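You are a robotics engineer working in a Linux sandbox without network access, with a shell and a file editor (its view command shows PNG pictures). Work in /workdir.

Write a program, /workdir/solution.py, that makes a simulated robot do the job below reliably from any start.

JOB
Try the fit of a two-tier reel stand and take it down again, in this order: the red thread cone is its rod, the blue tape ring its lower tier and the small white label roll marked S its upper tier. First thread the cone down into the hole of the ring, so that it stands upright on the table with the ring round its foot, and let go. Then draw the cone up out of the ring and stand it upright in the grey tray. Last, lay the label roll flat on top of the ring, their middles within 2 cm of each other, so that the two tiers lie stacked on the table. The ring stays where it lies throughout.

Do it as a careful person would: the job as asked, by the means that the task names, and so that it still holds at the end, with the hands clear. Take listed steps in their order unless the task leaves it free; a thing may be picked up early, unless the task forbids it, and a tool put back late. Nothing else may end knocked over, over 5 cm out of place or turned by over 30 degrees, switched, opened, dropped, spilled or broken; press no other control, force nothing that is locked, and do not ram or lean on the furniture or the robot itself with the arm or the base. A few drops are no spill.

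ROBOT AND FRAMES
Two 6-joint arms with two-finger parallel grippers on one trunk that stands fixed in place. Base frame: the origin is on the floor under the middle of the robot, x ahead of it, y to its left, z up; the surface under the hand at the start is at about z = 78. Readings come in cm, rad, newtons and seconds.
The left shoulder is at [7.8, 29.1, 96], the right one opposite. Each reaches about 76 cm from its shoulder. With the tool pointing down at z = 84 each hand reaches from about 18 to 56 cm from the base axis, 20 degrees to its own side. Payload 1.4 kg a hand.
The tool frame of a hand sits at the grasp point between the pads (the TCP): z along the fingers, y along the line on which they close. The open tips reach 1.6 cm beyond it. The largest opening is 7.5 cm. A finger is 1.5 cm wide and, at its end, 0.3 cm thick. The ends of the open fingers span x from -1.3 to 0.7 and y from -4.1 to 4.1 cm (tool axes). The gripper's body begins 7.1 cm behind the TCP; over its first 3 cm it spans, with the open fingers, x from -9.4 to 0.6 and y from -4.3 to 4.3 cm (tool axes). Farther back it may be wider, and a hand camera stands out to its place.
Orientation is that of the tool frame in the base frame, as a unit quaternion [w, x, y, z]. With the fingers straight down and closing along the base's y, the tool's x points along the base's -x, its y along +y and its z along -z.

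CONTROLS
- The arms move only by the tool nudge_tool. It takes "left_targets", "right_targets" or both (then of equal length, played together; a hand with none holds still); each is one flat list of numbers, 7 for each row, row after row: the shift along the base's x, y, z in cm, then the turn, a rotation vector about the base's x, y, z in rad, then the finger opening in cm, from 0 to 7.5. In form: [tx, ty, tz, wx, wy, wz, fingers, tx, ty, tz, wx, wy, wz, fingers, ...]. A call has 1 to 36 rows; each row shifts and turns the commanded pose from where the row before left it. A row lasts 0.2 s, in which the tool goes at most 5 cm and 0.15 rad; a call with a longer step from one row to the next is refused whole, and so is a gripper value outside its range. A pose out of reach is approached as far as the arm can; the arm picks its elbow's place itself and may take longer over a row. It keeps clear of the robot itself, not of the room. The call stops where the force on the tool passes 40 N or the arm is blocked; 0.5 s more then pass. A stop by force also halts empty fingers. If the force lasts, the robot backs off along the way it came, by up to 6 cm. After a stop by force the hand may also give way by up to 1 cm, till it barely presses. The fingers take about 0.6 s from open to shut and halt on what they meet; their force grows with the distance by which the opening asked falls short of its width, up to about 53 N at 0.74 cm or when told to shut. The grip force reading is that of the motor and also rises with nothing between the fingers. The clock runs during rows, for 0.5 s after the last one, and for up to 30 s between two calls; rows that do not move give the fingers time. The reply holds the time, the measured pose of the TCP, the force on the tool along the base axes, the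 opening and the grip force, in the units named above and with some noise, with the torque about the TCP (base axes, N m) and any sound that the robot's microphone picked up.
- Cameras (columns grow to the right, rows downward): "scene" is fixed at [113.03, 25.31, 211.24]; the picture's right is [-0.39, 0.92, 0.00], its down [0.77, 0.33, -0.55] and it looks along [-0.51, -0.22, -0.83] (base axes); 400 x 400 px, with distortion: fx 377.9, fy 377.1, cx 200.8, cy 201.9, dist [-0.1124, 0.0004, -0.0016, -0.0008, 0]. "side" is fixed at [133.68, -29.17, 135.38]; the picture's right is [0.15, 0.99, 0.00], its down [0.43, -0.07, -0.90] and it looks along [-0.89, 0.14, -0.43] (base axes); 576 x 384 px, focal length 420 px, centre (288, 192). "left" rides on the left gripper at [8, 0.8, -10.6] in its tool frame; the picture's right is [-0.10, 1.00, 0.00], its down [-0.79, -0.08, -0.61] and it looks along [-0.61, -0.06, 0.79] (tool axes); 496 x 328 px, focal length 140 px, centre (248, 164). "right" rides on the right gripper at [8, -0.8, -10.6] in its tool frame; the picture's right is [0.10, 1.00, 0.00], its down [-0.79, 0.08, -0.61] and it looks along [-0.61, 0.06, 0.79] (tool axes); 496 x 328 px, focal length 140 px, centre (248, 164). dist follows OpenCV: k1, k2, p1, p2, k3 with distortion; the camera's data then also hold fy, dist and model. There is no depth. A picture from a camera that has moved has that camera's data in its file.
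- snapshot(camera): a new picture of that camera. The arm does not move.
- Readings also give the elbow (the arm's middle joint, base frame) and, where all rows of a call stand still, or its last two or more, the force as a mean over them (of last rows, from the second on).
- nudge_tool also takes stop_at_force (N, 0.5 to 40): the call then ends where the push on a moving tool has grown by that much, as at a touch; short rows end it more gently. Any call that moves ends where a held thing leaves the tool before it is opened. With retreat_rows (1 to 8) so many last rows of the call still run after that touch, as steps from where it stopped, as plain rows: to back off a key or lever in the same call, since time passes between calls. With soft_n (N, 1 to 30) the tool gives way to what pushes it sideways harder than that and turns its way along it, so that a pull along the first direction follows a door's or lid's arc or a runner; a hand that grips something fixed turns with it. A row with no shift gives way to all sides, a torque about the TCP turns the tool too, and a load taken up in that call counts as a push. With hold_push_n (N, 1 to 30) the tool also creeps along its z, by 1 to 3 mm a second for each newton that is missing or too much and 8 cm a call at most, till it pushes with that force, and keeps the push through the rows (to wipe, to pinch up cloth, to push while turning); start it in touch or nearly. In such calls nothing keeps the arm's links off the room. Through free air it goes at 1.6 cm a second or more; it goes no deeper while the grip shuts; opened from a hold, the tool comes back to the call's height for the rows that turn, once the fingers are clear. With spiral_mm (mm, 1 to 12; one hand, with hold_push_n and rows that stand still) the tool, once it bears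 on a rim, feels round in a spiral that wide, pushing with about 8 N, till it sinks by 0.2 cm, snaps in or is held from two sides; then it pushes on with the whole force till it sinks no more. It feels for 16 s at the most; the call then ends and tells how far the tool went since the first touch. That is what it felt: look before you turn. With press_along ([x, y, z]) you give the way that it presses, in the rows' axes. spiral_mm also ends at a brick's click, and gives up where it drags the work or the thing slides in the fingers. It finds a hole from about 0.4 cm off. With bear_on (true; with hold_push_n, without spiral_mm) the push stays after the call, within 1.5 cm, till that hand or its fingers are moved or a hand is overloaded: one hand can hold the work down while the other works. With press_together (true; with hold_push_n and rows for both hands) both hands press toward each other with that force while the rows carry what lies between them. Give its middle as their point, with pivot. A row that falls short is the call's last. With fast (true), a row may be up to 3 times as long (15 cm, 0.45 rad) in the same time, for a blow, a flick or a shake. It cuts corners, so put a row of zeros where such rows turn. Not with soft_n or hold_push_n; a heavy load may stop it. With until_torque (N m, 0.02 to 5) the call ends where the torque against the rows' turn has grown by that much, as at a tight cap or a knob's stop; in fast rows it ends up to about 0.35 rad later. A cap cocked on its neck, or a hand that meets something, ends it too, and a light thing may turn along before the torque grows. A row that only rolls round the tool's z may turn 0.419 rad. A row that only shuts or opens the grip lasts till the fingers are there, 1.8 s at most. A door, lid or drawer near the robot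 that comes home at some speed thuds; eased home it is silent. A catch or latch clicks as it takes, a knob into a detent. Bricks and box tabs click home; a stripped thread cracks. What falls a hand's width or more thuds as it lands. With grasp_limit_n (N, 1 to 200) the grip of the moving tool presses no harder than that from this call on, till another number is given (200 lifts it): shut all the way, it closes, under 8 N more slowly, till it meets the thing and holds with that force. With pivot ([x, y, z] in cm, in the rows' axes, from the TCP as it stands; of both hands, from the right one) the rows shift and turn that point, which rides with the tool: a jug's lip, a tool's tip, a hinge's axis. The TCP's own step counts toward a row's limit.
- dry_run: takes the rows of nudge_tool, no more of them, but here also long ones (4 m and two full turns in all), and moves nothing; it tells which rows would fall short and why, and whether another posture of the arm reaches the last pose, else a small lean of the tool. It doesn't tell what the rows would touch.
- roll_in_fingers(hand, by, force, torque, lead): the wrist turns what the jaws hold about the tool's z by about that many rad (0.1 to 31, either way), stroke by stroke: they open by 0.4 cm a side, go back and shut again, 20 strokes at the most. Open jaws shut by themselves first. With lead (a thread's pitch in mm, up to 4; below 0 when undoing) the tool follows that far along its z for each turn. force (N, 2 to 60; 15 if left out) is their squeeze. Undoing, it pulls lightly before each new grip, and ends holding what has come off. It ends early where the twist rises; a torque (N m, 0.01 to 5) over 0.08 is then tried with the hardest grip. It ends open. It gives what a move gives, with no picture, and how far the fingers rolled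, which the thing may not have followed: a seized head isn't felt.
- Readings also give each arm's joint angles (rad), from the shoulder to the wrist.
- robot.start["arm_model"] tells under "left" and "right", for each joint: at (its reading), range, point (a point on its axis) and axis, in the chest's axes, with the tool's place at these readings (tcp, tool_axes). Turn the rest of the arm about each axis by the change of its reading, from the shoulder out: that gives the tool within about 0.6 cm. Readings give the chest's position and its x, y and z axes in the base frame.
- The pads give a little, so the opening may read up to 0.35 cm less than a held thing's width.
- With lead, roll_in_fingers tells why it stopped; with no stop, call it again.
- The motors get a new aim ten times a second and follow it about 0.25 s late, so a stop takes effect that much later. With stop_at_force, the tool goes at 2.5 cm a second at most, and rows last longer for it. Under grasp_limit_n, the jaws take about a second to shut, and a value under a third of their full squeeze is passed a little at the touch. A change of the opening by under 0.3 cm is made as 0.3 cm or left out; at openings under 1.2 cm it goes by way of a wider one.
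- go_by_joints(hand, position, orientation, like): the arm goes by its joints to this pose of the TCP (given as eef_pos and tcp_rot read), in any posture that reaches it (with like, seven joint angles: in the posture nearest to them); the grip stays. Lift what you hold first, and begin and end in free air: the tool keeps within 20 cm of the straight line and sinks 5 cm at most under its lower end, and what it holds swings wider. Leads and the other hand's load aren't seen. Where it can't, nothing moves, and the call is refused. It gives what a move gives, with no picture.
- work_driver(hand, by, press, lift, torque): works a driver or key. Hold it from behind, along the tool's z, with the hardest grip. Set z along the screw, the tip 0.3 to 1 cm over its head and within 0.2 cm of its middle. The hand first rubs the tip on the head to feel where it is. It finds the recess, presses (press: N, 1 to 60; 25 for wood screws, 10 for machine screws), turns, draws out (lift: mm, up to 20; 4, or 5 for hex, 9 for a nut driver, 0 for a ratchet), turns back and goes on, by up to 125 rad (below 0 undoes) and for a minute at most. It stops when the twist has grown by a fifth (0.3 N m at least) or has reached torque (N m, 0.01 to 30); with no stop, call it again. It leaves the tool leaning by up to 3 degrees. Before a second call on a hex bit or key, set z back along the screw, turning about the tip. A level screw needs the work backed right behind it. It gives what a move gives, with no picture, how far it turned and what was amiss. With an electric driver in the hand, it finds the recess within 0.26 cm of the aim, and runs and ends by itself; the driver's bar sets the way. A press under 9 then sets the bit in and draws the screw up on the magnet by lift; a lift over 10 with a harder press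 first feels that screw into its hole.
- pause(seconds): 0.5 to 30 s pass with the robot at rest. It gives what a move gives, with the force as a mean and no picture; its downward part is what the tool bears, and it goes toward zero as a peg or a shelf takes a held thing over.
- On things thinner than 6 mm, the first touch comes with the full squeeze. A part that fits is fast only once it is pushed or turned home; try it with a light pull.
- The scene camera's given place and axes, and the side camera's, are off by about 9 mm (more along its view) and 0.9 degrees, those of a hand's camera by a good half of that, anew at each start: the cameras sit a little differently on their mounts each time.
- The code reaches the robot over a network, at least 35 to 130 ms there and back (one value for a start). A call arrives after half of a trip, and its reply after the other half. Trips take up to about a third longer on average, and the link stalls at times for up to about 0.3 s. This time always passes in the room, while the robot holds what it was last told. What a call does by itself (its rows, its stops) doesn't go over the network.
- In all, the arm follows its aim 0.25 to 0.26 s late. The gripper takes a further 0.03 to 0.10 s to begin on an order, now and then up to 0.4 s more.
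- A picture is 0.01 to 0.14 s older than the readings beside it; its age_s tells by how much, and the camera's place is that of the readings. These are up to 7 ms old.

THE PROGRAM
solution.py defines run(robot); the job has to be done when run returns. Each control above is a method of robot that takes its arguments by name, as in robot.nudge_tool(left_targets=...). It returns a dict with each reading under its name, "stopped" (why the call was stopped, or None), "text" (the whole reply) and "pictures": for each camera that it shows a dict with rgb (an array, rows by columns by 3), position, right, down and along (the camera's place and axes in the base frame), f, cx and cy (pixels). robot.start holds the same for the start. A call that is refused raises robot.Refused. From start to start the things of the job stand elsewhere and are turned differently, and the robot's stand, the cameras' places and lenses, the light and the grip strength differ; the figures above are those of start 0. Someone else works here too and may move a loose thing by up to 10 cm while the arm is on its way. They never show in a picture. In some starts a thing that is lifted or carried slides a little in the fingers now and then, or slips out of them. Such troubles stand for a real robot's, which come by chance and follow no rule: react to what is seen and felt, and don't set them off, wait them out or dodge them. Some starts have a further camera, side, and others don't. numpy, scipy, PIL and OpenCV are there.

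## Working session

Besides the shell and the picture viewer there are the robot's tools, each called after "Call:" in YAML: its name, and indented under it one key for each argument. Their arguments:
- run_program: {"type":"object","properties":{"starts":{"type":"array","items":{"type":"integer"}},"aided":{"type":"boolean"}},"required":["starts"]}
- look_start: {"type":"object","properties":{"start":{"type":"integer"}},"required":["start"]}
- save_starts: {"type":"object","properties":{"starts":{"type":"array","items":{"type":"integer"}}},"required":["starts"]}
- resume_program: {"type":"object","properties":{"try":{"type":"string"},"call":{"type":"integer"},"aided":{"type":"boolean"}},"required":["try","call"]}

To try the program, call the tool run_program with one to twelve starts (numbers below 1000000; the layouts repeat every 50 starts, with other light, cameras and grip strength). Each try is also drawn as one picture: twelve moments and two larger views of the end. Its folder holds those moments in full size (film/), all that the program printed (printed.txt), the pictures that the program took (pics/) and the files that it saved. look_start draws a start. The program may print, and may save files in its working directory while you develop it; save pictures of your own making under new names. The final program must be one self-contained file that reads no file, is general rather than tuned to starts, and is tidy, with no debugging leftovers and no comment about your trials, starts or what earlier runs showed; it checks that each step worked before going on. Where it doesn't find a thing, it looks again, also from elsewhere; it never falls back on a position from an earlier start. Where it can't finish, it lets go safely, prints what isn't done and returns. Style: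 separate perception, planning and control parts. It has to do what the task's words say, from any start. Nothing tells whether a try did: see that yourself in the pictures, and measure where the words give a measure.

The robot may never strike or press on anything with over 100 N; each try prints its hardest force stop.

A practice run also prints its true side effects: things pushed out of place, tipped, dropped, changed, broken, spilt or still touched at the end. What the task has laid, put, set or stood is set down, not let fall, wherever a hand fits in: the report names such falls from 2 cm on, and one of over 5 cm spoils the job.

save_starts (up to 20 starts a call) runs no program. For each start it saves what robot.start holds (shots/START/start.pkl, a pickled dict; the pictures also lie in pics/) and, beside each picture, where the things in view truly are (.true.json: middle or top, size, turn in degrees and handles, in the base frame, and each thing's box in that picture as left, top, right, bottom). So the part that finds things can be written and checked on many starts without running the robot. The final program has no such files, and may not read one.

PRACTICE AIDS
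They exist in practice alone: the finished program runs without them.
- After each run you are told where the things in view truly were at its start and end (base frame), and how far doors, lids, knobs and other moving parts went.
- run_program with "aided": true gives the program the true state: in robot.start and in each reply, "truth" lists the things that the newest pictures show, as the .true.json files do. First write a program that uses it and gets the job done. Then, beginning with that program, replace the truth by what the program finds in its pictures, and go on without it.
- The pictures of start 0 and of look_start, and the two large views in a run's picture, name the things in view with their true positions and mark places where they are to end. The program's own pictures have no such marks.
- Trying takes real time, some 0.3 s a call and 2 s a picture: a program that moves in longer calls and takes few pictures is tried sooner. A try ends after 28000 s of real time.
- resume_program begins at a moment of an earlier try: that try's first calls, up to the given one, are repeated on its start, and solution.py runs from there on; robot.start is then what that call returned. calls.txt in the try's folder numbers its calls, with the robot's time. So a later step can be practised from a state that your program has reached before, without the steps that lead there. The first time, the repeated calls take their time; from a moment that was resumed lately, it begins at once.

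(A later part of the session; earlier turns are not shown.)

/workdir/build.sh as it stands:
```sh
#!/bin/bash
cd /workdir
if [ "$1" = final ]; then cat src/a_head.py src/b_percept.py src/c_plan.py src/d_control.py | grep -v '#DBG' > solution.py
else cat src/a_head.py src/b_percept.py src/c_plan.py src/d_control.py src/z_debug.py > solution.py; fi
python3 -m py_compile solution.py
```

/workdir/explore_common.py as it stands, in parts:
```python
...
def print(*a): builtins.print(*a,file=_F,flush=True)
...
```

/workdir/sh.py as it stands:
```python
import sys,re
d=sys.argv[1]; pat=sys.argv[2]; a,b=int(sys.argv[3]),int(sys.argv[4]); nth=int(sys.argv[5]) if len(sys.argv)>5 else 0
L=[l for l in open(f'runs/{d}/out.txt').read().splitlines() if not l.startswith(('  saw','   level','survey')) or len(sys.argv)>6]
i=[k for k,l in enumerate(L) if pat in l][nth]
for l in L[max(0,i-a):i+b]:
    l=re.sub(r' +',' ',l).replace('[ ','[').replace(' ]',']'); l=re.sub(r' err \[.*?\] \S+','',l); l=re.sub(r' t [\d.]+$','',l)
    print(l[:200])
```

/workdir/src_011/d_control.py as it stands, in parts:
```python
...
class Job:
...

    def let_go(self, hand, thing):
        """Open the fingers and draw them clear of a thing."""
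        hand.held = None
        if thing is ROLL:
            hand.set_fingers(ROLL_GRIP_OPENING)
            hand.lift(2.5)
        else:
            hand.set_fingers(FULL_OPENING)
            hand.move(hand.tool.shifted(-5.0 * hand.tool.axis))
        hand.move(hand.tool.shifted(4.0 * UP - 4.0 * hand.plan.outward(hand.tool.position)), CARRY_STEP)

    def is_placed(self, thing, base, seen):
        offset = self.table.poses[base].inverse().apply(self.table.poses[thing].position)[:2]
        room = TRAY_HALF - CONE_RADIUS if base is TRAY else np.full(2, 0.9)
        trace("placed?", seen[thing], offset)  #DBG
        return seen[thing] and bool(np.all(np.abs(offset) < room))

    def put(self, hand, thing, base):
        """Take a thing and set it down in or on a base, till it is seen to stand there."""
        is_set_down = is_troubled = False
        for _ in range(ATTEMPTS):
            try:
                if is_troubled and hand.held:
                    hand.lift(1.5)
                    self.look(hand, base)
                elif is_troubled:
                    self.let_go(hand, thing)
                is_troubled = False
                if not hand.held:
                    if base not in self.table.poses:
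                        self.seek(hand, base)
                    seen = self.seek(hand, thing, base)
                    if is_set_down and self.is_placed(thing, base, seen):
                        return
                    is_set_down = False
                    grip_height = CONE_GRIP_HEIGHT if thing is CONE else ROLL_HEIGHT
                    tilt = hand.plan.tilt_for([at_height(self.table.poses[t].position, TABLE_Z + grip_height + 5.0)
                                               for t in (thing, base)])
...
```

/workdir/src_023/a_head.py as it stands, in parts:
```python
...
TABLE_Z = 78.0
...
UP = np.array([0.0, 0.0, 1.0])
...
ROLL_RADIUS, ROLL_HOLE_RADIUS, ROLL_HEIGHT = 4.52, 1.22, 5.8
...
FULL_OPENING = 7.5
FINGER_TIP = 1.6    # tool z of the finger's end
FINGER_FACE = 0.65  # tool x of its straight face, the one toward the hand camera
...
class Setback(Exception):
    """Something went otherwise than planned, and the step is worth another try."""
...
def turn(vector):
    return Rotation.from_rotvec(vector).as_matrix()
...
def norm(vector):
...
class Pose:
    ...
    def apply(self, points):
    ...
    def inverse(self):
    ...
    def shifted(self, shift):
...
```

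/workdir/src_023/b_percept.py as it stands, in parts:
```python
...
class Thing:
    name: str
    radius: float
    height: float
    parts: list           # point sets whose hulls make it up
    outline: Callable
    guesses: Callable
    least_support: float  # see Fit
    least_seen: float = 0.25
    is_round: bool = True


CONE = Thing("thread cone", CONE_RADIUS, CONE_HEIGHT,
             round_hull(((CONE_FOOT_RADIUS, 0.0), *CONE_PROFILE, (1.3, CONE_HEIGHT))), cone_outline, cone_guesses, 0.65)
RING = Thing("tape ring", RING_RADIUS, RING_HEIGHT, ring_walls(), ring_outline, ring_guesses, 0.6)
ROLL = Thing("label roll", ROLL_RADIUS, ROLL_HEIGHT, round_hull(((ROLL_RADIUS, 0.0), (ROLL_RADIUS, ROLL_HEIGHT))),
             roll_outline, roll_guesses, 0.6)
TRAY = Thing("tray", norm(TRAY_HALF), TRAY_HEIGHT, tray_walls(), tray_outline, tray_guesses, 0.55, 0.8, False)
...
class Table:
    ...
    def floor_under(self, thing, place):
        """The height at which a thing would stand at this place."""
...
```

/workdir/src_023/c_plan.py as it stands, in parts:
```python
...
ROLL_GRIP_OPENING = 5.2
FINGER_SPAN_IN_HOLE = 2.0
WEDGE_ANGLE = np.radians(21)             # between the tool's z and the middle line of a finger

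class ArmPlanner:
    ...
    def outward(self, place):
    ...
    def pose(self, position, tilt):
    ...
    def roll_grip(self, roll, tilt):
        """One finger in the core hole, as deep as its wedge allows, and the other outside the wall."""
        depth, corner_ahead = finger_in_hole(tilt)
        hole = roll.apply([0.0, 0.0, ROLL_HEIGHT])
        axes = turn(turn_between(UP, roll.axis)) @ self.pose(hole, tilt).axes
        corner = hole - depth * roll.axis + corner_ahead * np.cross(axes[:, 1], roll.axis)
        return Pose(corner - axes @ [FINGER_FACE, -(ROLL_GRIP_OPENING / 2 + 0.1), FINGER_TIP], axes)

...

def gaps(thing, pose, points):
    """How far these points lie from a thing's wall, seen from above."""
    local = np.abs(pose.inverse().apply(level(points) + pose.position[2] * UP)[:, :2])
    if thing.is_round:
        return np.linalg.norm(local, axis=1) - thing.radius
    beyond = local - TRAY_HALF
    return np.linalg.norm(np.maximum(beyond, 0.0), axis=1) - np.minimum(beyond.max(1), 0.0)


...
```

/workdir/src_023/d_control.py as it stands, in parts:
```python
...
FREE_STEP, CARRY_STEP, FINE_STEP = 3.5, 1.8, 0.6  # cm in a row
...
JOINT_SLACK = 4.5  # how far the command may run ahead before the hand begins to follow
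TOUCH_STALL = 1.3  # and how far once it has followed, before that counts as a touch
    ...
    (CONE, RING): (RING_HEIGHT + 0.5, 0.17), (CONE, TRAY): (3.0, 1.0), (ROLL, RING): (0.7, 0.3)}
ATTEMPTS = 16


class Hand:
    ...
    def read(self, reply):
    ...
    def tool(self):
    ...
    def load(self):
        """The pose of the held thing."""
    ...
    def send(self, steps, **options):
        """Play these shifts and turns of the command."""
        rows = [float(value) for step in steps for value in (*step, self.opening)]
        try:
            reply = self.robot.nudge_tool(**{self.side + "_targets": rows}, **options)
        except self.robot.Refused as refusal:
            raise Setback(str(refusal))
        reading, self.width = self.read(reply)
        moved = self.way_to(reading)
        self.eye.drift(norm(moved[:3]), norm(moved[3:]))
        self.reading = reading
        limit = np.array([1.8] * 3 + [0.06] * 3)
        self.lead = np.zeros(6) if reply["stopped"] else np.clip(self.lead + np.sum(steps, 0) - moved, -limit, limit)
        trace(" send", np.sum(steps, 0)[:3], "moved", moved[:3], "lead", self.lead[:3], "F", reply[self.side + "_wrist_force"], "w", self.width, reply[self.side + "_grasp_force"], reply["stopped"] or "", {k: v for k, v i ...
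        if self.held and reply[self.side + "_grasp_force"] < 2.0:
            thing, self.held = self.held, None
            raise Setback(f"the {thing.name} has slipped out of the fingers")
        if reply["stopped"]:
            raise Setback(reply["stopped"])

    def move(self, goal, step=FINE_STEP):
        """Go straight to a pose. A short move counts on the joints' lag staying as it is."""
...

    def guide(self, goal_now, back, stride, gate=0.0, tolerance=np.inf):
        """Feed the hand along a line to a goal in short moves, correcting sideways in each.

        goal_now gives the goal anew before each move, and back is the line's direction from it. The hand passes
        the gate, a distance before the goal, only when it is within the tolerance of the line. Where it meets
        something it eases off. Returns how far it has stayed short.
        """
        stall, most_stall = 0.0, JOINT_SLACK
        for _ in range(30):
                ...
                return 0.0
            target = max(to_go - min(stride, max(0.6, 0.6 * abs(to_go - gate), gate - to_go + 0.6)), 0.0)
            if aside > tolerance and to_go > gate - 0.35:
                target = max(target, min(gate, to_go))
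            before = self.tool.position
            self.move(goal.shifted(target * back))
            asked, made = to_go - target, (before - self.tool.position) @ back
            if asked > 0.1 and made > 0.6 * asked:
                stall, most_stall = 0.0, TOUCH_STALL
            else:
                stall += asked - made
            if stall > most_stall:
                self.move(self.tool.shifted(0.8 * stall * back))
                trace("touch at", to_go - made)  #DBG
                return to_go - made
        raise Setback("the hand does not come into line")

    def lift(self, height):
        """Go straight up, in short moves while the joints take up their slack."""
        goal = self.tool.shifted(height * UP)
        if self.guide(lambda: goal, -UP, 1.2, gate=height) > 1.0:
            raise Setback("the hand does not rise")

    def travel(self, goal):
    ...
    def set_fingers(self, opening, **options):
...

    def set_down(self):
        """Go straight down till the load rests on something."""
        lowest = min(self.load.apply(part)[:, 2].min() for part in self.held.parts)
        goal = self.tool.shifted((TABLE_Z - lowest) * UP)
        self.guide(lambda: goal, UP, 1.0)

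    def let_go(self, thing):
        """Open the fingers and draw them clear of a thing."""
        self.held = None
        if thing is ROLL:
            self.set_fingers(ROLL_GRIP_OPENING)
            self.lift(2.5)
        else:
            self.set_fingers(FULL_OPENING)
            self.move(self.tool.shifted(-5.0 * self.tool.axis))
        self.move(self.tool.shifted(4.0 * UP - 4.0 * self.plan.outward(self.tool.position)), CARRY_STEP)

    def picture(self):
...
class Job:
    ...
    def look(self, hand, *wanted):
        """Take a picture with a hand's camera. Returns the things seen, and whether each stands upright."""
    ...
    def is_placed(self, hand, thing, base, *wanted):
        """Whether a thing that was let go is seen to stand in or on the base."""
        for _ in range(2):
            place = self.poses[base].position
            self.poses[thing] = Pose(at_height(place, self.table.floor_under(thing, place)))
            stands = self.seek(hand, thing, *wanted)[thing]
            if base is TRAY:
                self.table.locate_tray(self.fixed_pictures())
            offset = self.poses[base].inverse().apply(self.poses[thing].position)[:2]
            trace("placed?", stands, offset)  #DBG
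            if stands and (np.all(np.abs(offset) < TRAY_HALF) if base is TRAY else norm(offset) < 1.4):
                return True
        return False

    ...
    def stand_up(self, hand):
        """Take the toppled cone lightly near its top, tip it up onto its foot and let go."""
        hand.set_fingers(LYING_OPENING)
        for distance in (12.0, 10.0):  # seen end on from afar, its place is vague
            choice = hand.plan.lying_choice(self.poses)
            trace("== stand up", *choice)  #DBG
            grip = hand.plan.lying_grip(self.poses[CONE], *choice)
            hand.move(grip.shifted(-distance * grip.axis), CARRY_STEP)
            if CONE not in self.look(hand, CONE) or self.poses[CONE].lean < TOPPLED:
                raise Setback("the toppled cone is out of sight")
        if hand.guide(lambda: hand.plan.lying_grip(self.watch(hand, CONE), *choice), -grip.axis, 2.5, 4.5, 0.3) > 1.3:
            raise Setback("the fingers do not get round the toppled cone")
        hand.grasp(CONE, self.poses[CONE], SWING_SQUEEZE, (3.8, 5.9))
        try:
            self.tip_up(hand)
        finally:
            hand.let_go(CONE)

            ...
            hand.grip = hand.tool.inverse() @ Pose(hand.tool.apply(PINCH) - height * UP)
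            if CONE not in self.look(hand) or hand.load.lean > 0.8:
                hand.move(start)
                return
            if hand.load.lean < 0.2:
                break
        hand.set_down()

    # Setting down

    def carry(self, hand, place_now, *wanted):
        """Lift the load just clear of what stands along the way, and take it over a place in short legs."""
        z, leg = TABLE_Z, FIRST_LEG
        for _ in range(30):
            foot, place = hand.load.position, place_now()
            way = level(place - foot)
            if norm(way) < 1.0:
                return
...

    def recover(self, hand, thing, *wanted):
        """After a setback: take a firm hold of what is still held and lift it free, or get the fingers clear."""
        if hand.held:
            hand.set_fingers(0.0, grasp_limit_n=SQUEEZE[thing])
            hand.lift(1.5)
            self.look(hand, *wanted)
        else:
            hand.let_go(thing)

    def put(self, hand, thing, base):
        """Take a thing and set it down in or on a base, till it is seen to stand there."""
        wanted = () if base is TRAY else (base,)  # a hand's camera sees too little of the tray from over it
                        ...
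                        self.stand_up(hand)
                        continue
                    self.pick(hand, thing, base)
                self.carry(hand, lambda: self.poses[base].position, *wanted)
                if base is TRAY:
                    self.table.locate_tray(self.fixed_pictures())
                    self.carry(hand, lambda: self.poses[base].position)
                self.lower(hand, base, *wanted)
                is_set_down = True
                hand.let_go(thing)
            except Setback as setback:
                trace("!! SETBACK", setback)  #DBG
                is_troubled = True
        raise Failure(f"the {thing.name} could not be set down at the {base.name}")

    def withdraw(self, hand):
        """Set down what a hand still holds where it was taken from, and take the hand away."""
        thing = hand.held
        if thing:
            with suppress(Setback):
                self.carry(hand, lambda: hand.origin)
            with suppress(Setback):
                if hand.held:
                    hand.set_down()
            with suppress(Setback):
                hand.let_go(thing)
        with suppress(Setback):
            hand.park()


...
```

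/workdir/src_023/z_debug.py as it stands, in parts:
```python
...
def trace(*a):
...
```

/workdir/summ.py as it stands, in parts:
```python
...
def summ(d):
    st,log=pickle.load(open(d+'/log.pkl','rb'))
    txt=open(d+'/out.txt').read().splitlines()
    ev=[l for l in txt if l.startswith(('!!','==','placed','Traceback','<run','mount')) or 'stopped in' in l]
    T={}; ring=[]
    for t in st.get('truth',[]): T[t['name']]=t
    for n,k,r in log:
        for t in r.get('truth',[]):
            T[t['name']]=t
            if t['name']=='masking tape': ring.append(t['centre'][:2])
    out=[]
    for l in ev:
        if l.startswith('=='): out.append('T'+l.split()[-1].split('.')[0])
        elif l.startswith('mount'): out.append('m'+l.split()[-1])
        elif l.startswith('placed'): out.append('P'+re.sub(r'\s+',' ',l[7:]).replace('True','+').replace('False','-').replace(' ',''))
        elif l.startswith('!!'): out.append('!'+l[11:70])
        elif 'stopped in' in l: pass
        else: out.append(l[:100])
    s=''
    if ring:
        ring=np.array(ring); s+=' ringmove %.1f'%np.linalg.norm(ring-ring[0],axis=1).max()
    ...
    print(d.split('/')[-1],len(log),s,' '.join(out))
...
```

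View /workdir/v/c.png

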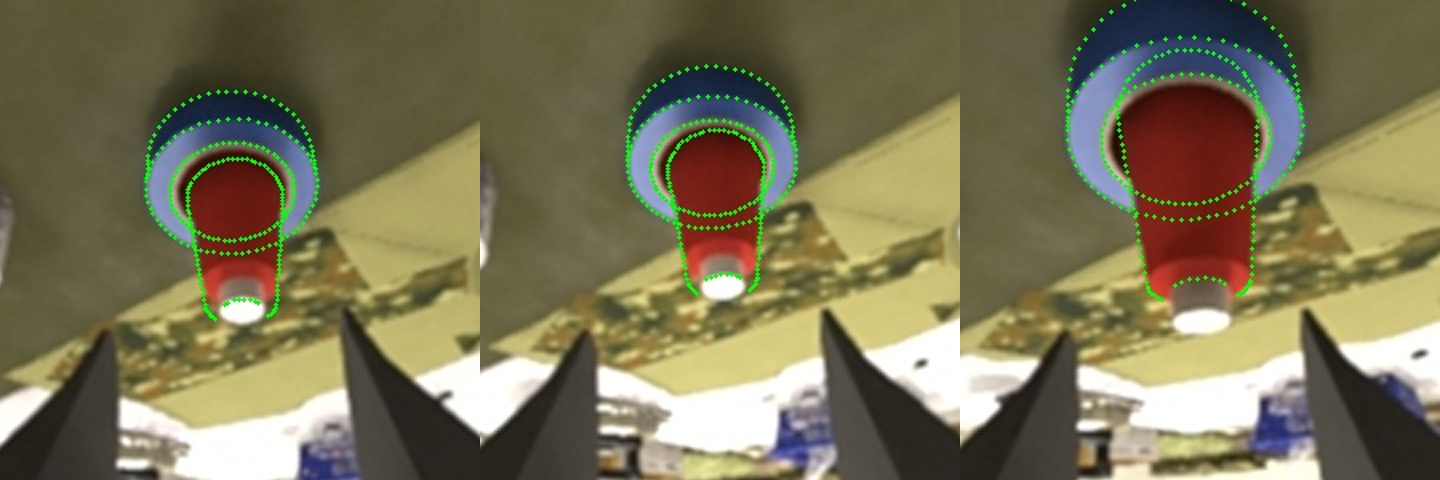

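```bash
cd /workdir && python3 - <<'EOF'
def edit(p, pairs):
    s=open(p).read()
    for old,new in pairs:
        assert s.count(old)==1,(p,old,s.count(old))
        s=s.replace(old,new)
    open(p,'w').write(s)

edit('src/b_percept.py',[('''    is_round: bool = True

''','''    is_round: bool = True

    def lowest(self, pose):
        return min(pose.apply(part)[:, 2].min() for part in self.parts)

''')])

edit('src/c_plan.py',[
('''FINGER_SPAN_IN_HOLE = 2.0
''','''CORE_FINGER = np.array([FINGER_FACE, -(ROLL_GRIP_OPENING / 2 + 0.1), FINGER_TIP])  # its lowest corner
FINGER_SPAN_IN_HOLE = 2.0
'''),
('''Pose(corner - axes @ [FINGER_FACE, -(ROLL_GRIP_OPENING / 2 + 0.1), FINGER_TIP], axes)''','''Pose(corner - axes @ CORE_FINGER, axes)'''),
('''def gaps(thing, pose, points):''','''def hanging_height(roll, tool, floor):
    """How far over its floor the roll hangs on the open finger in its core. Zero if the finger is out of it."""
    tip = roll.inverse().apply(tool.apply(CORE_FINGER))
    is_in_core = norm(tip[:2]) < ROLL_HOLE_RADIUS + 0.6 and tip[2] < ROLL_HEIGHT
    return ROLL.lowest(roll) - floor if is_in_core else 0.0


def gaps(thing, pose, points):'''),
])

edit('src/d_control.py',[
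('''ATTEMPTS = 16
''','''OFF_MIDDLE = {CONE: 2.0, ROLL: 1.4}  # how far from the ring's middle a thing may be seen to stand
ATTEMPTS = 16
'''),
('''        if self.held and reply[self.side + "_grasp_force"] < 2.0:''','''        if self.held and (self.width < 2.0 or reply[self.side + "_grasp_force"] < 2.0):'''),
('''    def guide(self, goal_now, back, stride, gate=0.0, tolerance=np.inf):''','''    def guide(self, goal_now, back, stride, gate=0.0, tolerance=np.inf, touch_stall=TOUCH_STALL):'''),
('''                stall, most_stall = 0.0, TOUCH_STALL''','''                stall, most_stall = 0.0, touch_stall'''),
('''        if self.guide(lambda: goal, -UP, 1.2, gate=height) > 1.0:
            raise Setback("the hand does not rise")
''','''        if self.guide(lambda: goal, -UP, 1.2, gate=height, touch_stall=JOINT_SLACK) > 1.0:
            raise Setback("the hand does not rise")

    def descend(self, depth):
        """Go straight down, no farther than till something is touched."""
        goal = self.tool.shifted(-depth * UP)
        self.guide(lambda: goal, UP, 1.0)

    def rock(self, angle):
        """Pitch the tool to and fro."""
        start = self.tool
        for pitch in (angle, -angle, 0.0):
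            self.move(Pose(start.position, start.axes @ turn([0.0, pitch, 0.0])))
'''),
('''    def set_down(self):
        """Go straight down till the load rests on something."""
        lowest = min(self.load.apply(part)[:, 2].min() for part in self.held.parts)
        goal = self.tool.shifted((TABLE_Z - lowest) * UP)
        self.guide(lambda: goal, UP, 1.0)

    def let_go(self, thing):
        """Open the fingers and draw them clear of a thing."""
        self.held = None
        if thing is ROLL:
            self.set_fingers(ROLL_GRIP_OPENING)
            self.lift(2.5)
        else:
            self.set_fingers(FULL_OPENING)
            self.move(self.tool.shifted(-5.0 * self.tool.axis))
        self.move(self.tool.shifted(4.0 * UP - 4.0 * self.plan.outward(self.tool.position)), CARRY_STEP)
''','''    def set_down(self):
        self.descend(self.held.lowest(self.load) - TABLE_Z)
'''),
('''if base is TRAY else norm(offset) < 1.4):''','''if base is TRAY else norm(offset) < OFF_MIDDLE[thing]):'''),
('''        finally:
            hand.let_go(CONE)''','''        finally:
            self.let_go(hand, CONE)'''),
('''    def recover(self, hand, thing, *wanted):''','''    def let_go(self, hand, thing):
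        """Open the fingers and draw them clear of a thing."""
        hand.held = None
        if thing is ROLL:
            hand.set_fingers(ROLL_GRIP_OPENING)
            self.leave_core(hand)
        else:
            hand.set_fingers(FULL_OPENING)
            hand.move(hand.tool.shifted(-5.0 * hand.tool.axis))
        hand.move(hand.tool.shifted(4.0 * UP - 4.0 * hand.plan.outward(hand.tool.position)), CARRY_STEP)

    def leave_core(self, hand):
        """Draw the finger out of the roll. If it is wedged and lifts the roll, set that back and rock it loose."""
        for angle in (0.09, 0.12, 0.15, 0.15):
            hand.lift(1.2)
            height = 0.0
            if ROLL in self.look(hand, ROLL):
                roll = self.poses[ROLL]
                height = hanging_height(roll, hand.tool, self.table.floor_under(ROLL, roll.position))
            trace("hanging?", height)  #DBG
            if height < 0.5:
                hand.lift(1.5)
                return
            hand.descend(height)
            hand.rock(angle)
        raise Setback("the label roll does not come off the finger")

    def recover(self, hand, thing, *wanted):'''),
('''        else:
            hand.let_go(thing)

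    def put''','''        else:
            self.let_go(hand, thing)

    def put'''),
('''                is_set_down = True
                hand.let_go(thing)''','''                is_set_down = True
                self.let_go(hand, thing)'''),
('''            with suppress(Setback):
                hand.let_go(thing)''','''            with suppress(Setback):
                self.let_go(hand, thing)'''),
('''    # Setting down
''','''    # Setting down and letting go
'''),
])
EOF
grep -n let_go src/*.py
cat > src/y_replay.py <<'EOF'

# dev only: feed the first N logged replies, then go on with the live robot
_run2 = run
def run(robot):
    st, log = pickle.load(open("/workdir/runs/@TRY@/log.pkl", "rb")); todo = list(log[:@N@])
    class R:
        start = st; Refused = robot.Refused
        def __getattr__(s, n):
            def f(**k):
                if todo:
                    m, _, r = todo.pop(0); assert m == n, (m, n, len(todo)); return r
                return getattr(robot, n)(**k)
            return f
    _run2(R())
EOF
./build.sh && sed 's/@TRY@/023_start161/; s/@N@/196/' src/y_replay.py >> solution.py && python3 -m py_compile solution.py
```

```text
src/d_control.py:273:            self.let_go(hand, CONE)
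src/d_control.py:327:    def let_go(self, hand, thing):
src/d_control.py:361:            self.let_go(hand, thing)
src/d_control.py:390:                self.let_go(hand, thing)
src/d_control.py:406:                self.let_go(hand, thing)
```

Call:
resume_program:
  try: "023_start161"
  call: 196
  aided: true

```text
start 161: the program ran to its end; ended at 203 s after 0 calls; force stops 0; side effects: roll s is still touched; picture: runs/026_start161/film.png
truly, at the start (base frame, cm): thread cone middle [35.5, 4.6, 83.9], turned -171.0 degrees; olive table leaf top [41.5, -13.0, 78.0], turned -90.0 degrees; label tray top [52.4, 23.6, 78.4], turned -174.0 degrees; label roll middle [44.2, -22.9, 80.9], turned -6.0 degrees; masking tape middle [52.2, -3.6, 79.2], turned -90.0 degrees; sorting tray middle [52.4, 23.6, 80.0], turned -174.0 degrees
truly, at the end (base frame, cm): thread cone middle [52.6, 23.5, 84.3], turned -137.0 degrees; olive table leaf top [41.5, -13.0, 78.0], turned -90.0 degrees; label tray top [52.4, 23.6, 78.4], turned -173.0 degrees; label roll middle [52.3, -3.5, 83.4], turned 8.0 degrees; masking tape middle [52.2, -3.6, 79.2], turned -90.0 degrees; sorting tray middle [52.4, 23.6, 80.0], turned -173.0 degrees; shirt back panel middle [69.0, -19.1, 78.3], its own corners [[59.4, 9.8, 78.3], [60.0, -47.4, 78.2], [63.8, -45.6, 78.4], [71.1, -3.0, 78.5]], 57% lying open; shirt back panel middle [77.6, -17.3, 78.0], its own corners [[57.9, 11.2, 78.0], [60.4, -47.3, 78.0], [95.4, -43.6, 78.0], [92.6, 11.3, 78.0]], 100% lying open; shirt back panel middle [77.3, -18.2, 78.2], its own corners [[58.4, 9.3, 78.2], [59.9, -46.1, 78.2], [94.6, -43.8, 78.2], [87.6, 1.3, 78.3]], 100% lying open; shirt back panel middle [77.9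, -18.9, 78.1], its own corners [[59.2, 10.6, 78.1], [60.1, -49.2, 78.0], [95.5, -46.1, 78.0], [93.1, 9.2, 78.1]], 100% lying open; looped cloth scrap middle [71.0, 23.7, 78.5]; bundle ticket middle [71.6, 27.0, 78.0], its own corners [[68.0, 28.5, 78.0], [69.1, 24.0, 78.0], [75.1, 25.4, 78.0], [74.1, 29.9, 78.0]], 100% lying open
AssertionError: ('nudge_tool', 'snapshot', 44)
```

```bash
cd /workdir && python3 - <<'EOF'
s=open('src/y_replay.py').read()
s=s.replace("    _run2(R())","    new = Job.leave_core\n    Job.leave_core = lambda s, h: h.lift(2.5) if todo else new(s, h)\n    _run2(R())")
open('src/y_replay.py','w').write(s)
EOF
./build.sh && sed 's/@TRY@/023_start161/; s/@N@/196/' src/y_replay.py >> solution.py && python3 -m py_compile solution.py
```

```text
(no output)
```

Call:
resume_program:
  try: "023_start161"
  call: 196
  aided: true

```text
start 161: the program ran to its end; ended at 234 s after 25 calls; force stops 0; side effects: none; picture: runs/027_start161/film.png
truly, at the start (base frame, cm): thread cone middle [35.5, 4.6, 83.9], turned -171.0 degrees; olive table leaf top [41.5, -13.0, 78.0], turned -90.0 degrees; label tray top [52.4, 23.6, 78.4], turned -174.0 degrees; label roll middle [44.2, -22.9, 80.9], turned -6.0 degrees; masking tape middle [52.2, -3.6, 79.2], turned -90.0 degrees; sorting tray middle [52.4, 23.6, 80.0], turned -174.0 degrees
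truly, at the end (base frame, cm): thread cone middle [52.6, 23.5, 84.3], turned -137.0 degrees; olive table leaf top [41.5, -13.0, 78.0], turned -90.0 degrees; label tray top [52.4, 23.6, 78.4], turned -173.0 degrees; label roll middle [53.0, -3.8, 83.4], turned 7.0 degrees; masking tape middle [52.2, -3.6, 79.2], turned -90.0 degrees; sorting tray middle [52.4, 23.6, 80.0], turned -173.0 degrees
```

```bash
cd /workdir && python3 sh.py 027_start161 'LOOK 196' 0 70 0 | grep -v '^guide'
```

```text
LOOK 196 right tcp [50.77 -1.45 86.48] roll* [52.33 -3.49 80.5] ax[0.1 -0.3] T[52.3, -3.5] z80.5 t0 | ring [52.22 -3.58 78.] T[52.2, -3.6] z78.0 t0
 send [0. 0. 0.] moved [0.17 0.07 -0.04] lead [-0.56 0.13 0.47] F [3.0, 1.5, 1.5] w 5.19 0.0
 send [0. 0. 0.6] moved [-0.09 -0.02 -0.02] lead [-0.47 0.15 1.09] F [-9.5, -7.8, -4.4] w 5.19 0.0
 send [0.09 0.02 0.6] moved [-0.08 -0.16 0.55] lead [-0.3 0.33 1.14] F [-4.2, -3.7, -4.1] w 5.19 0.0
 send [0.17 0.18 0.67] moved [0.02 0.04 0.27] lead [-0.15 0.47 1.54] F [-7.0, -3.9, -5.2] w 5.19 0.0
 send [0.15 0.14 0.4] moved [0.2 0.14 0.3] lead [-0.2 0.47 1.64] F [-4.5, -3.3, -3.9] w 5.19 0.1
LOOK 202 right tcp [50.93 -1.4 87.55] roll* [52.97 -4.03 81.55] ax[-0.5 -0.6] T[52.8, -4.0] z81.5 t0 | ring [52.28 -3.6 78.] T[52.2, -3.6] z78.0 t0
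hanging? 1.03
 send [0. 0. -0.62] moved [0.14 0.11 -0.25] lead [-0.34 0.37 1.27] F [3.7, 2.3, -1.3] w 5.19 0.2
 send [-0.14 -0.11 -0.6] moved [-0.25 -0.16 -0.78] lead [-0.23 0.42 1.45] F [-6.5, -5.0, -3.9] w 5.19 0.2
 send [0. 0. 0.] moved [0.3 0.16 0.88] lead [-0.53 0.26 0.57] F [-12.6, -8.3, -5.0] w 5.19 0.1
 send [-0.3 -0.16 -0.88] moved [0.15 0.1 -0.9] lead [-0.98 0. 0.59] F [8.9, 4.4, 0.0] w 5.19 0.1
 send [-0.45 -0.26 0.02] moved [-0.25 -0.13 1.21] lead [-1.18 -0.13 -0.6] F [-6.6, -3.5, 0.3] w 5.19 0.1
 send [0. 0. 0.6] moved [-0.28 -0.19 0.06] lead [-0.9 0.06 -0.06] F [-6.7, -4.4, -1.8] w 5.19 0.0
 send [0.28 0.19 0.66] moved [0.31 0.16 0.92] lead [-0.93 0.09 -0.32] F [-6.7, -3.3, -1.5] w 5.19 0.1
 send [-0.03 0.03 0.22] moved [0.12 0.1 0.03] lead [-1.08 0.02 -0.13] F [1.2, 0.3, 0.0] w 5.19 0.0
 send [-0.15 -0.07 0.19] moved [-0.19 -0.11 -0.06] lead [-1.04 0.06 0.12] F [0.1, -0.2, 0.7] w 5.19 0.1
 send [0.04 0.04 0.25] moved [0. 0. 0.] lead [-1. 0.1 0.37] F [0.4, 0.2, -0.1] w 5.19 0.1
 send [0.04 0.04 0.25] moved [0.02 0.04 0.11] lead [-0.98 0.1 0.51] F [3.5, 2.1, 1.0] w 5.19 0.0
LOOK 214 right tcp [50.97 -1.32 88.79] roll [52.99 -3.81 80.45] T[53.0, -3.8] z80.5 t0 | ring [52.21 -3.55 78.] T[52.2, -3.6] z78.0 t0
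hanging? 0.0
 send [0. 0. 0.6] moved [-0.14 -0.14 -0.01] lead [-0.84 0.24 1.12] F [-1.6, -2.4, -2.1] w 5.19 0.3
 send [0.14 0.14 0.6] moved [0.23 0.18 0.95] lead [-0.93 0.2 0.77] F [-2.1, -2.8, -1.9] w 5.19 0.0
 send [-0.09 -0.04 0.56] moved [-0.1 -0.11 0.43] lead [-0.92 0.28 0.9] F [-1.7, -2.6, -1.9] w 5.19 0.0
 send [-3.37 -2.15 4.] moved [-3.07 -1.76 4.22] lead [-1.23 -0.11 0.68] F [3.7, 2.0, 0.3] w 5.19 0.0
 send [-4. -5.75 2.94] moved [-4.14 -5.75 3.17] lead [-1.09 -0.11 0.45] F [4.2, 3.4, 1.4] w 5.19 0.1
LOOK 220 right tcp [43.69 -8.94 97.53] roll [52.91 -4.18 80.45] T[53.0, -3.8] z80.5 t0 | ring [52.22 -3.86 78.] T[52.2, -3.6] z78.0 t0
placed? True [0.69 -0.32]
 send [-12.9 -33.9 5.02] moved [-13.08 -33.8 5.13] lead [-0.91 -0.21 0.34] F [-1.3, 2.8, -3.1] w 5.19 0.0
```

```bash
cd /workdir && rm -rf src_028 && cp -r src src_028 && ./build.sh && cat >> solution.py <<'EOF'

_run3 = run
def run(robot):
    robot.start["pictures"].pop("side", None)
    _run3(robot)
EOF
python3 - <<'EOF'
s=open('/workdir/summ.py').read()
s=s.replace("ev=[l for l in txt if l.startswith(('!!','==','placed','Traceback','<run','mount')) or 'stopped in' in l]",
"ev=[l for l in txt if l.startswith(('!!','==','placed','Traceback','<run','mount')) or 'stopped in' in l or 'heard' in l or (l.startswith('hanging') and float(l.split()[-1])>0.3)]")
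s=s.replace("        elif 'stopped in' in l: pass","        elif 'heard' in l: out.append('HEARD')\n        elif 'stopped in' in l: pass")
open('/workdir/summ.py','w').write(s)
EOF
```

```text
(no output)
```

Call:
run_program:
  starts: [201,202,205,207,209,211,212,214,218,221,222,223]
  aided: true

```text
start 201: the program ran to its end; ended at 252 s after 239 calls; force stops 0; side effects: none; picture: runs/028_start201/film.png
truly, at the start (base frame, cm): thread cone middle [42.7, 18.3, 83.9], turned 44.0 degrees; olive table leaf top [51.5, -3.0, 78.0], turned -90.0 degrees; label tray top [60.9, 36.9, 78.4], turned 18.0 degrees; label roll middle [52.2, -19.4, 80.9], turned -22.0 degrees; masking tape middle [57.9, -1.6, 79.2], turned -90.0 degrees; sorting tray middle [60.9, 36.9, 80.0], turned 18.0 degrees
truly, at the end (base frame, cm): thread cone middle [61.4, 35.9, 84.3], turned 63.0 degrees; olive table leaf top [51.5, -3.0, 78.0], turned -90.0 degrees; label tray top [60.9, 36.9, 78.4], turned 18.0 degrees; label roll middle [58.4, -1.6, 83.4], turned -6.0 degrees; masking tape middle [58.3, -1.9, 79.2], turned -90.0 degrees; sorting tray middle [60.9, 36.9, 80.0], turned 18.0 degrees

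start 202: the program ran to its end; ended at 202 s after 206 calls; force stops 0; side effects: none; picture: runs/028_start202/film.png
truly, at the start (base frame, cm): thread cone middle [48.9, 17.4, 83.9], turned -85.0 degrees; olive table leaf top [51.5, -3.0, 78.0], turned -90.0 degrees; label tray top [54.7, 35.8, 78.4], turned -132.0 degrees; label roll middle [43.0, -13.0, 80.9], turned -31.0 degrees; masking tape middle [48.6, 4.1, 79.2], turned -90.0 degrees; sorting tray middle [54.7, 35.8, 80.0], turned -132.0 degrees
truly, at the end (base frame, cm): thread cone middle [55.0, 35.7, 84.3], turned -64.0 degrees; olive table leaf top [51.5, -3.0, 78.0], turned -90.0 degrees; label tray top [54.7, 35.8, 78.4], turned -132.0 degrees; label roll middle [48.9, 3.8, 83.4], turned -10.0 degrees; masking tape middle [48.6, 4.1, 79.2], turned -90.0 degrees; sorting tray middle [54.7, 35.8, 80.0], turned -132.0 degrees

start 205: the program ran to its end; ended at 201 s after 211 calls; force stops 0; side effects: none; picture: runs/028_start205/film.png
truly, at the start (base frame, cm): thread cone middle [46.3, 8.0, 83.9], turned -89.0 degrees; olive table leaf top [51.5, -8.0, 78.0], turned -90.0 degrees; label tray top [57.7, 26.3, 78.4], turned 89.0 degrees; label roll middle [52.7, -20.3, 80.9], turned 164.0 degrees; masking tape middle [61.1, 6.2, 79.2], turned -90.0 degrees; sorting tray middle [57.7, 26.3, 80.0], turned 89.0 degrees
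truly, at the end (base frame, cm): thread cone middle [59.0, 25.8, 84.3], turned -64.0 degrees; olive table leaf top [51.5, -8.0, 78.0], turned -90.0 degrees; label tray top [57.7, 26.3, 78.4], turned 89.0 degrees; label roll middle [61.0, 6.5, 83.4], turned -170.0 degrees; masking tape middle [60.7, 6.4, 79.2], turned -90.0 degrees; sorting tray middle [57.7, 26.3, 80.0], turned 89.0 degrees

start 207: the program ran to its end; ended at 208 s after 192 calls; force stops 0; side effects: none; picture: runs/028_start207/film.png
truly, at the start (base frame, cm): thread cone middle [46.1, -2.1, 83.9], turned 12.0 degrees; olive table leaf top [51.5, -13.0, 78.0], turned -90.0 degrees; label tray top [48.4, 21.0, 78.4], turned -20.0 degrees; label roll middle [45.3, -29.3, 80.9], turned -81.0 degrees; masking tape middle [60.3, -7.3, 79.2], turned -90.0 degrees; sorting tray middle [48.4, 21.0, 80.0], turned -20.0 degrees
truly, at the end (base frame, cm): thread cone middle [48.6, 21.1, 84.3], turned 41.0 degrees; olive table leaf top [51.5, -13.0, 78.0], turned -90.0 degrees; label tray top [48.4, 21.0, 78.4], turned -20.0 degrees; label roll middle [60.4, -7.2, 83.4], turned -58.0 degrees; masking tape middle [60.3, -7.3, 79.2], turned -90.0 degrees; sorting tray middle [48.4, 21.0, 80.0], turned -20.0 degrees

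start 209: the program ran to its end; ended at 314 s after 309 calls; force stops 0; side effects: none; picture: runs/028_start209/film.png
truly, at the start (base frame, cm): thread cone middle [36.3, 4.7, 83.9], turned -151.0 degrees; olive table leaf top [46.5, -8.0, 78.0], turned -90.0 degrees; label tray top [55.8, 33.4, 78.4], turned -33.0 degrees; label roll middle [48.3, -34.0, 80.9], turned -170.0 degrees; masking tape middle [55.8, -11.2, 79.2], turned -90.0 degrees; sorting tray middle [55.8, 33.4, 80.0], turned -33.0 degrees
truly, at the end (base frame, cm): thread cone middle [57.5, 31.8, 84.3], turned -106.0 degrees; olive table leaf top [46.5, -8.0, 78.0], turned -90.0 degrees; label tray top [55.8, 33.4, 78.4], turned -33.0 degrees; label roll middle [56.0, -11.3, 83.4], turned -149.0 degrees; masking tape middle [55.7, -11.1, 79.2], turned -90.0 degrees; sorting tray middle [55.8, 33.4, 80.0], turned -33.0 degrees

start 211: the program ran to its end; ended at 200 s after 201 calls; force stops 0; side effects: none; picture: runs/028_start211/film.png
truly, at the start (base frame, cm): thread cone middle [35.5, 4.6, 83.9], turned -171.0 degrees; olive table leaf top [41.5, -13.0, 78.0], turned -90.0 degrees; label tray top [52.4, 23.6, 78.4], turned -174.0 degrees; label roll middle [44.2, -22.9, 80.9], turned -6.0 degrees; masking tape middle [52.2, -3.6, 79.2], turned -90.0 degrees; sorting tray middle [52.4, 23.6, 80.0], turned -174.0 degrees; shirt back panel middle [69.0, -19.1, 78.3], its own corners [[59.4, 9.8, 78.3], [60.0, -47.5, 78.2], [63.8, -45.6, 78.4], [71.1, -3.0, 78.5]], 57% lying open
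truly, at the end (base frame, cm): thread cone middle [53.1, 23.5, 84.3], turned -122.0 degrees; olive table leaf top [41.5, -13.0, 78.0], turned -90.0 degrees; label tray top [52.4, 23.6, 78.4], turned -174.0 degrees; label roll middle [52.5, -4.0, 83.4], turned 14.0 degrees; masking tape middle [52.1, -3.5, 79.2], turned -90.0 degrees; sorting tray middle [52.4, 23.6, 80.0], turned -174.0 degrees

start 212: the program ran to its end; ended at 203 s after 193 calls; force stops 0; side effects: none; picture: runs/028_start212/film.png
truly, at the start (base frame, cm): thread cone middle [38.6, 12.2, 83.9], turned 132.0 degrees; olive table leaf top [46.5, -8.0, 78.0], turned -90.0 degrees; label tray top [45.3, 30.8, 78.4], turned -139.0 degrees; label roll middle [44.2, -37.5, 80.9], turned -69.0 degrees; masking tape middle [42.6, -3.4, 79.2], turned -90.0 degrees; sorting tray middle [45.3, 30.8, 80.0], turned -139.0 degrees
truly, at the end (base frame, cm): thread cone middle [46.2, 30.1, 84.3], turned 162.0 degrees; olive table leaf top [46.5, -8.0, 78.0], turned -90.0 degrees; label tray top [45.3, 30.8, 78.4], turned -139.0 degrees; label roll middle [42.8, -3.6, 83.4], turned -20.0 degrees; masking tape middle [42.5, -3.3, 79.2], turned -90.0 degrees; sorting tray middle [45.3, 30.8, 80.0], turned -139.0 degrees

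start 214: the program ran to its end; ended at 209 s after 204 calls; force stops 0; side effects: none; picture: runs/028_start214/film.png
truly, at the start (base frame, cm): thread cone middle [36.0, 16.3, 83.9], turned -87.0 degrees; olive table leaf top [41.5, -13.0, 78.0], turned -90.0 degrees; label tray top [50.0, 17.0, 78.4], turned -90.0 degrees; label roll middle [44.5, -28.6, 80.9], turned 87.0 degrees; masking tape middle [44.1, -6.3, 79.2], turned -90.0 degrees; sorting tray middle [50.0, 17.0, 80.0], turned -90.0 degrees; shirt back panel middle [69.0, -19.1, 78.3], its own corners [[59.4, 9.8, 78.3], [60.0, -47.5, 78.2], [63.8, -45.6, 78.4], [71.1, -3.0, 78.5]], 57% lying open
truly, at the end (base frame, cm): thread cone middle [51.0, 16.9, 84.3], turned -78.0 degrees; olive table leaf top [41.5, -13.0, 78.0], turned -90.0 degrees; label tray top [50.0, 17.0, 78.4], turned -90.0 degrees; label roll middle [44.6, -6.6, 83.4], turned 118.0 degrees; masking tape middle [44.1, -6.3, 79.2], turned -90.0 degrees; sorting tray middle [50.0, 17.0, 80.0], turned -90.0 degrees

start 218: the program ran to its end; ended at 192 s after 202 calls; force stops 0; side effects: none; picture: runs/028_start218/film.png
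truly, at the start (base frame, cm): thread cone middle [36.7, 3.9, 83.9], turned 127.0 degrees; olive table leaf top [46.5, -3.0, 78.0], turned -90.0 degrees; label tray top [58.8, 38.6, 78.4], turned -180.0 degrees; label roll middle [54.6, -14.6, 80.9], turned 164.0 degrees; masking tape middle [49.0, 11.5, 79.2], turned -90.0 degrees; sorting tray middle [58.8, 38.6, 80.0], turned -180.0 degrees
truly, at the end (base frame, cm): thread cone middle [59.1, 38.9, 84.3], turned 178.0 degrees; olive table leaf top [46.5, -3.0, 78.0], turned -90.0 degrees; label tray top [58.8, 38.6, 78.4], turned -180.0 degrees; label roll middle [48.9, 11.4, 83.4], turned -165.0 degrees; masking tape middle [48.9, 11.5, 79.2], turned -90.0 degrees; sorting tray middle [58.8, 38.6, 80.0], turned -180.0 degrees

start 221: the program ran to its end; ended at 188 s after 190 calls; force stops 0; side effects: none; picture: runs/028_start221/film.png
truly, at the start (base frame, cm): thread cone middle [35.7, 19.6, 83.9], turned 30.0 degrees; olive table leaf top [41.5, -3.0, 78.0], turned -90.0 degrees; label tray top [50.0, 27.0, 78.4], turned -90.0 degrees; label roll middle [45.5, -8.4, 80.9], turned -129.0 degrees; masking tape middle [33.6, 5.3, 79.2], turned -90.0 degrees; sorting tray middle [50.0, 27.0, 80.0], turned -90.0 degrees
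truly, at the end (base frame, cm): thread cone middle [51.2, 26.4, 84.3], turned 49.0 degrees; olive table leaf top [41.5, -3.0, 78.0], turned -90.0 degrees; label tray top [50.0, 27.0, 78.4], turned -90.0 degrees; label roll middle [33.6, 5.3, 83.4], turned -106.0 degrees; masking tape middle [33.6, 5.3, 79.2], turned -90.0 degrees; sorting tray middle [50.0, 27.0, 80.0], turned -90.0 degrees

start 222: the program ran to its end; ended at 187 s after 184 calls; force stops 0; side effects: none; picture: runs/028_start222/film.png
truly, at the start (base frame, cm): thread cone middle [41.5, 1.1, 83.9], turned 89.0 degrees; olive table leaf top [46.5, -8.0, 78.0], turned -90.0 degrees; label tray top [51.4, 26.9, 78.4], turned -166.0 degrees; label roll middle [46.0, -18.9, 80.9], turned 153.0 degrees; masking tape middle [56.7, -1.3, 79.2], turned -90.0 degrees; sorting tray middle [51.4, 26.9, 80.0], turned -166.0 degrees
truly, at the end (base frame, cm): thread cone middle [51.7, 27.2, 84.3], turned 124.0 degrees; olive table leaf top [46.5, -8.0, 78.0], turned -90.0 degrees; label tray top [51.4, 26.9, 78.4], turned -166.0 degrees; label roll middle [56.5, -0.9, 83.4], turned 168.0 degrees; masking tape middle [56.4, -1.0, 79.2], turned -90.0 degrees; sorting tray middle [51.4, 26.9, 80.0], turned -166.0 degrees

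start 223: the program ran to its end; ended at 214 s after 200 calls; force stops 0; side effects: none; picture: runs/028_start223/film.png
truly, at the start (base frame, cm): thread cone middle [46.8, 13.2, 83.9], turned 49.0 degrees; olive table leaf top [46.5, -3.0, 78.0], turned -90.0 degrees; label tray top [44.6, 33.9, 78.4], turned -161.0 degrees; label roll middle [47.2, -17.6, 80.9], turned -65.0 degrees; masking tape middle [41.5, 0.1, 79.2], turned -90.0 degrees; sorting tray middle [44.6, 33.9, 80.0], turned -161.0 degrees
truly, at the end (base frame, cm): thread cone middle [46.0, 32.6, 84.3], turned 76.0 degrees; olive table leaf top [46.5, -3.0, 78.0], turned -90.0 degrees; label tray top [44.6, 33.9, 78.4], turned -161.0 degrees; label roll middle [41.9, -0.1, 83.4], turned -40.0 degrees; masking tape middle [41.5, 0.1, 79.2], turned -90.0 degrees; sorting tray middle [44.6, 33.9, 80.0], turned -161.0 degrees
```

```bash
cd /workdir && python3 summ.py 028; grep -c "" runs/028_start201/calls.txt; python3 - <<'EOF'
import pickle
st,log=pickle.load(open('/workdir/runs/028_start201/log.pkl','rb'))
print({k.get('camera') for n,k,r in log})
EOF
```

```text
028_start201 239  ringmove 0.5 roll-ring 0.3 z83.4 t0 m0.97 T47 P+[-0.510.27] T32 !the thread cone has slipped out of the fingers T35 !the thread cone does not come down P+[-0.650.24] m0.97 T38 P+[-0.140.19]
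028_start202 206  ringmove 0.0 roll-ring 0.4 z83.4 t0 m0.94 T24 P+[-0.110.13] T24 P+[-0.47-0.13] m0.97 T28 !the label roll has moved T24 P+[0.31-0.37]
028_start205 211  ringmove 0.4 roll-ring 0.3 z83.4 t0 m0.93 T48 P+[0.72-0.41] T34 P+[-0.03-0.09] m0.98 T53 P+[0.230.09]
028_start207 192  ringmove 0.0 roll-ring 0.1 z83.4 t0 m0.94 T48 P+[0.030.11] T49 P+[0.89-0.23] m0.98 T36 P+[0.040.11]
028_start209 309  ringmove 0.1 roll-ring 0.4 z83.4 t0 m0.98 T52 P+[0.73-0.48] T45 P+[0.70.2] m0.94 T24 P+[-5.59-4.76] P+[-5.78-4.64] T24 !the label roll is out of sight T24 !the label roll is out of sight HEARD T24 P+[0.29-0.22]
028_start211 201  ringmove 0.1 roll-ring 0.6 z83.4 t0 m0.96 T33 !the thread cone has moved T30 P+[-0.080.18] T26 P+[-0.870.39] m0.95 T24 P+[0.38-0.54]
028_start212 193  ringmove 0.1 roll-ring 0.4 z83.4 t0 m0.96 T24 P+[-0.240.2] T24 P+[-0.170.3] m0.97 T24 P+[0.34-0.22]
028_start214 204  ringmove 0.0 roll-ring 0.6 z83.4 t0 m0.92 T24 P+[-0.190.03] T24 !the thread cone does not come down P+[0.410.04] m0.99 T24 P+[0.52-0.25]
028_start218 202  ringmove 0.1 roll-ring 0.1 z83.4 t0 m0.97 T24 P+[-0.170.07] T24 P+[0.09-0.07] m0.98 T32 P+[-0.09-0.18]
028_start221 190  ringmove 0.0 roll-ring 0.0 z83.4 t0 m0.93 T24 P+[-0.140.08] T24 P+[0.460.22] m0.96 T24 P+[0.01-0.02]
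028_start222 184  ringmove 0.4 roll-ring 0.1 z83.4 t0 m0.94 T32 P+[-0.310.34] T35 P+[-0.530.4] m0.96 T32 P+[0.090.03]
028_start223 200  ringmove 0.0 roll-ring 0.4 z83.4 t0 m0.93 T24 P+[-0.230.14] T24 P+[-0.290.1] m0.97 T24 P+[0.46-0.28]
239
{None, 'left', 'right', 'scene'}
```

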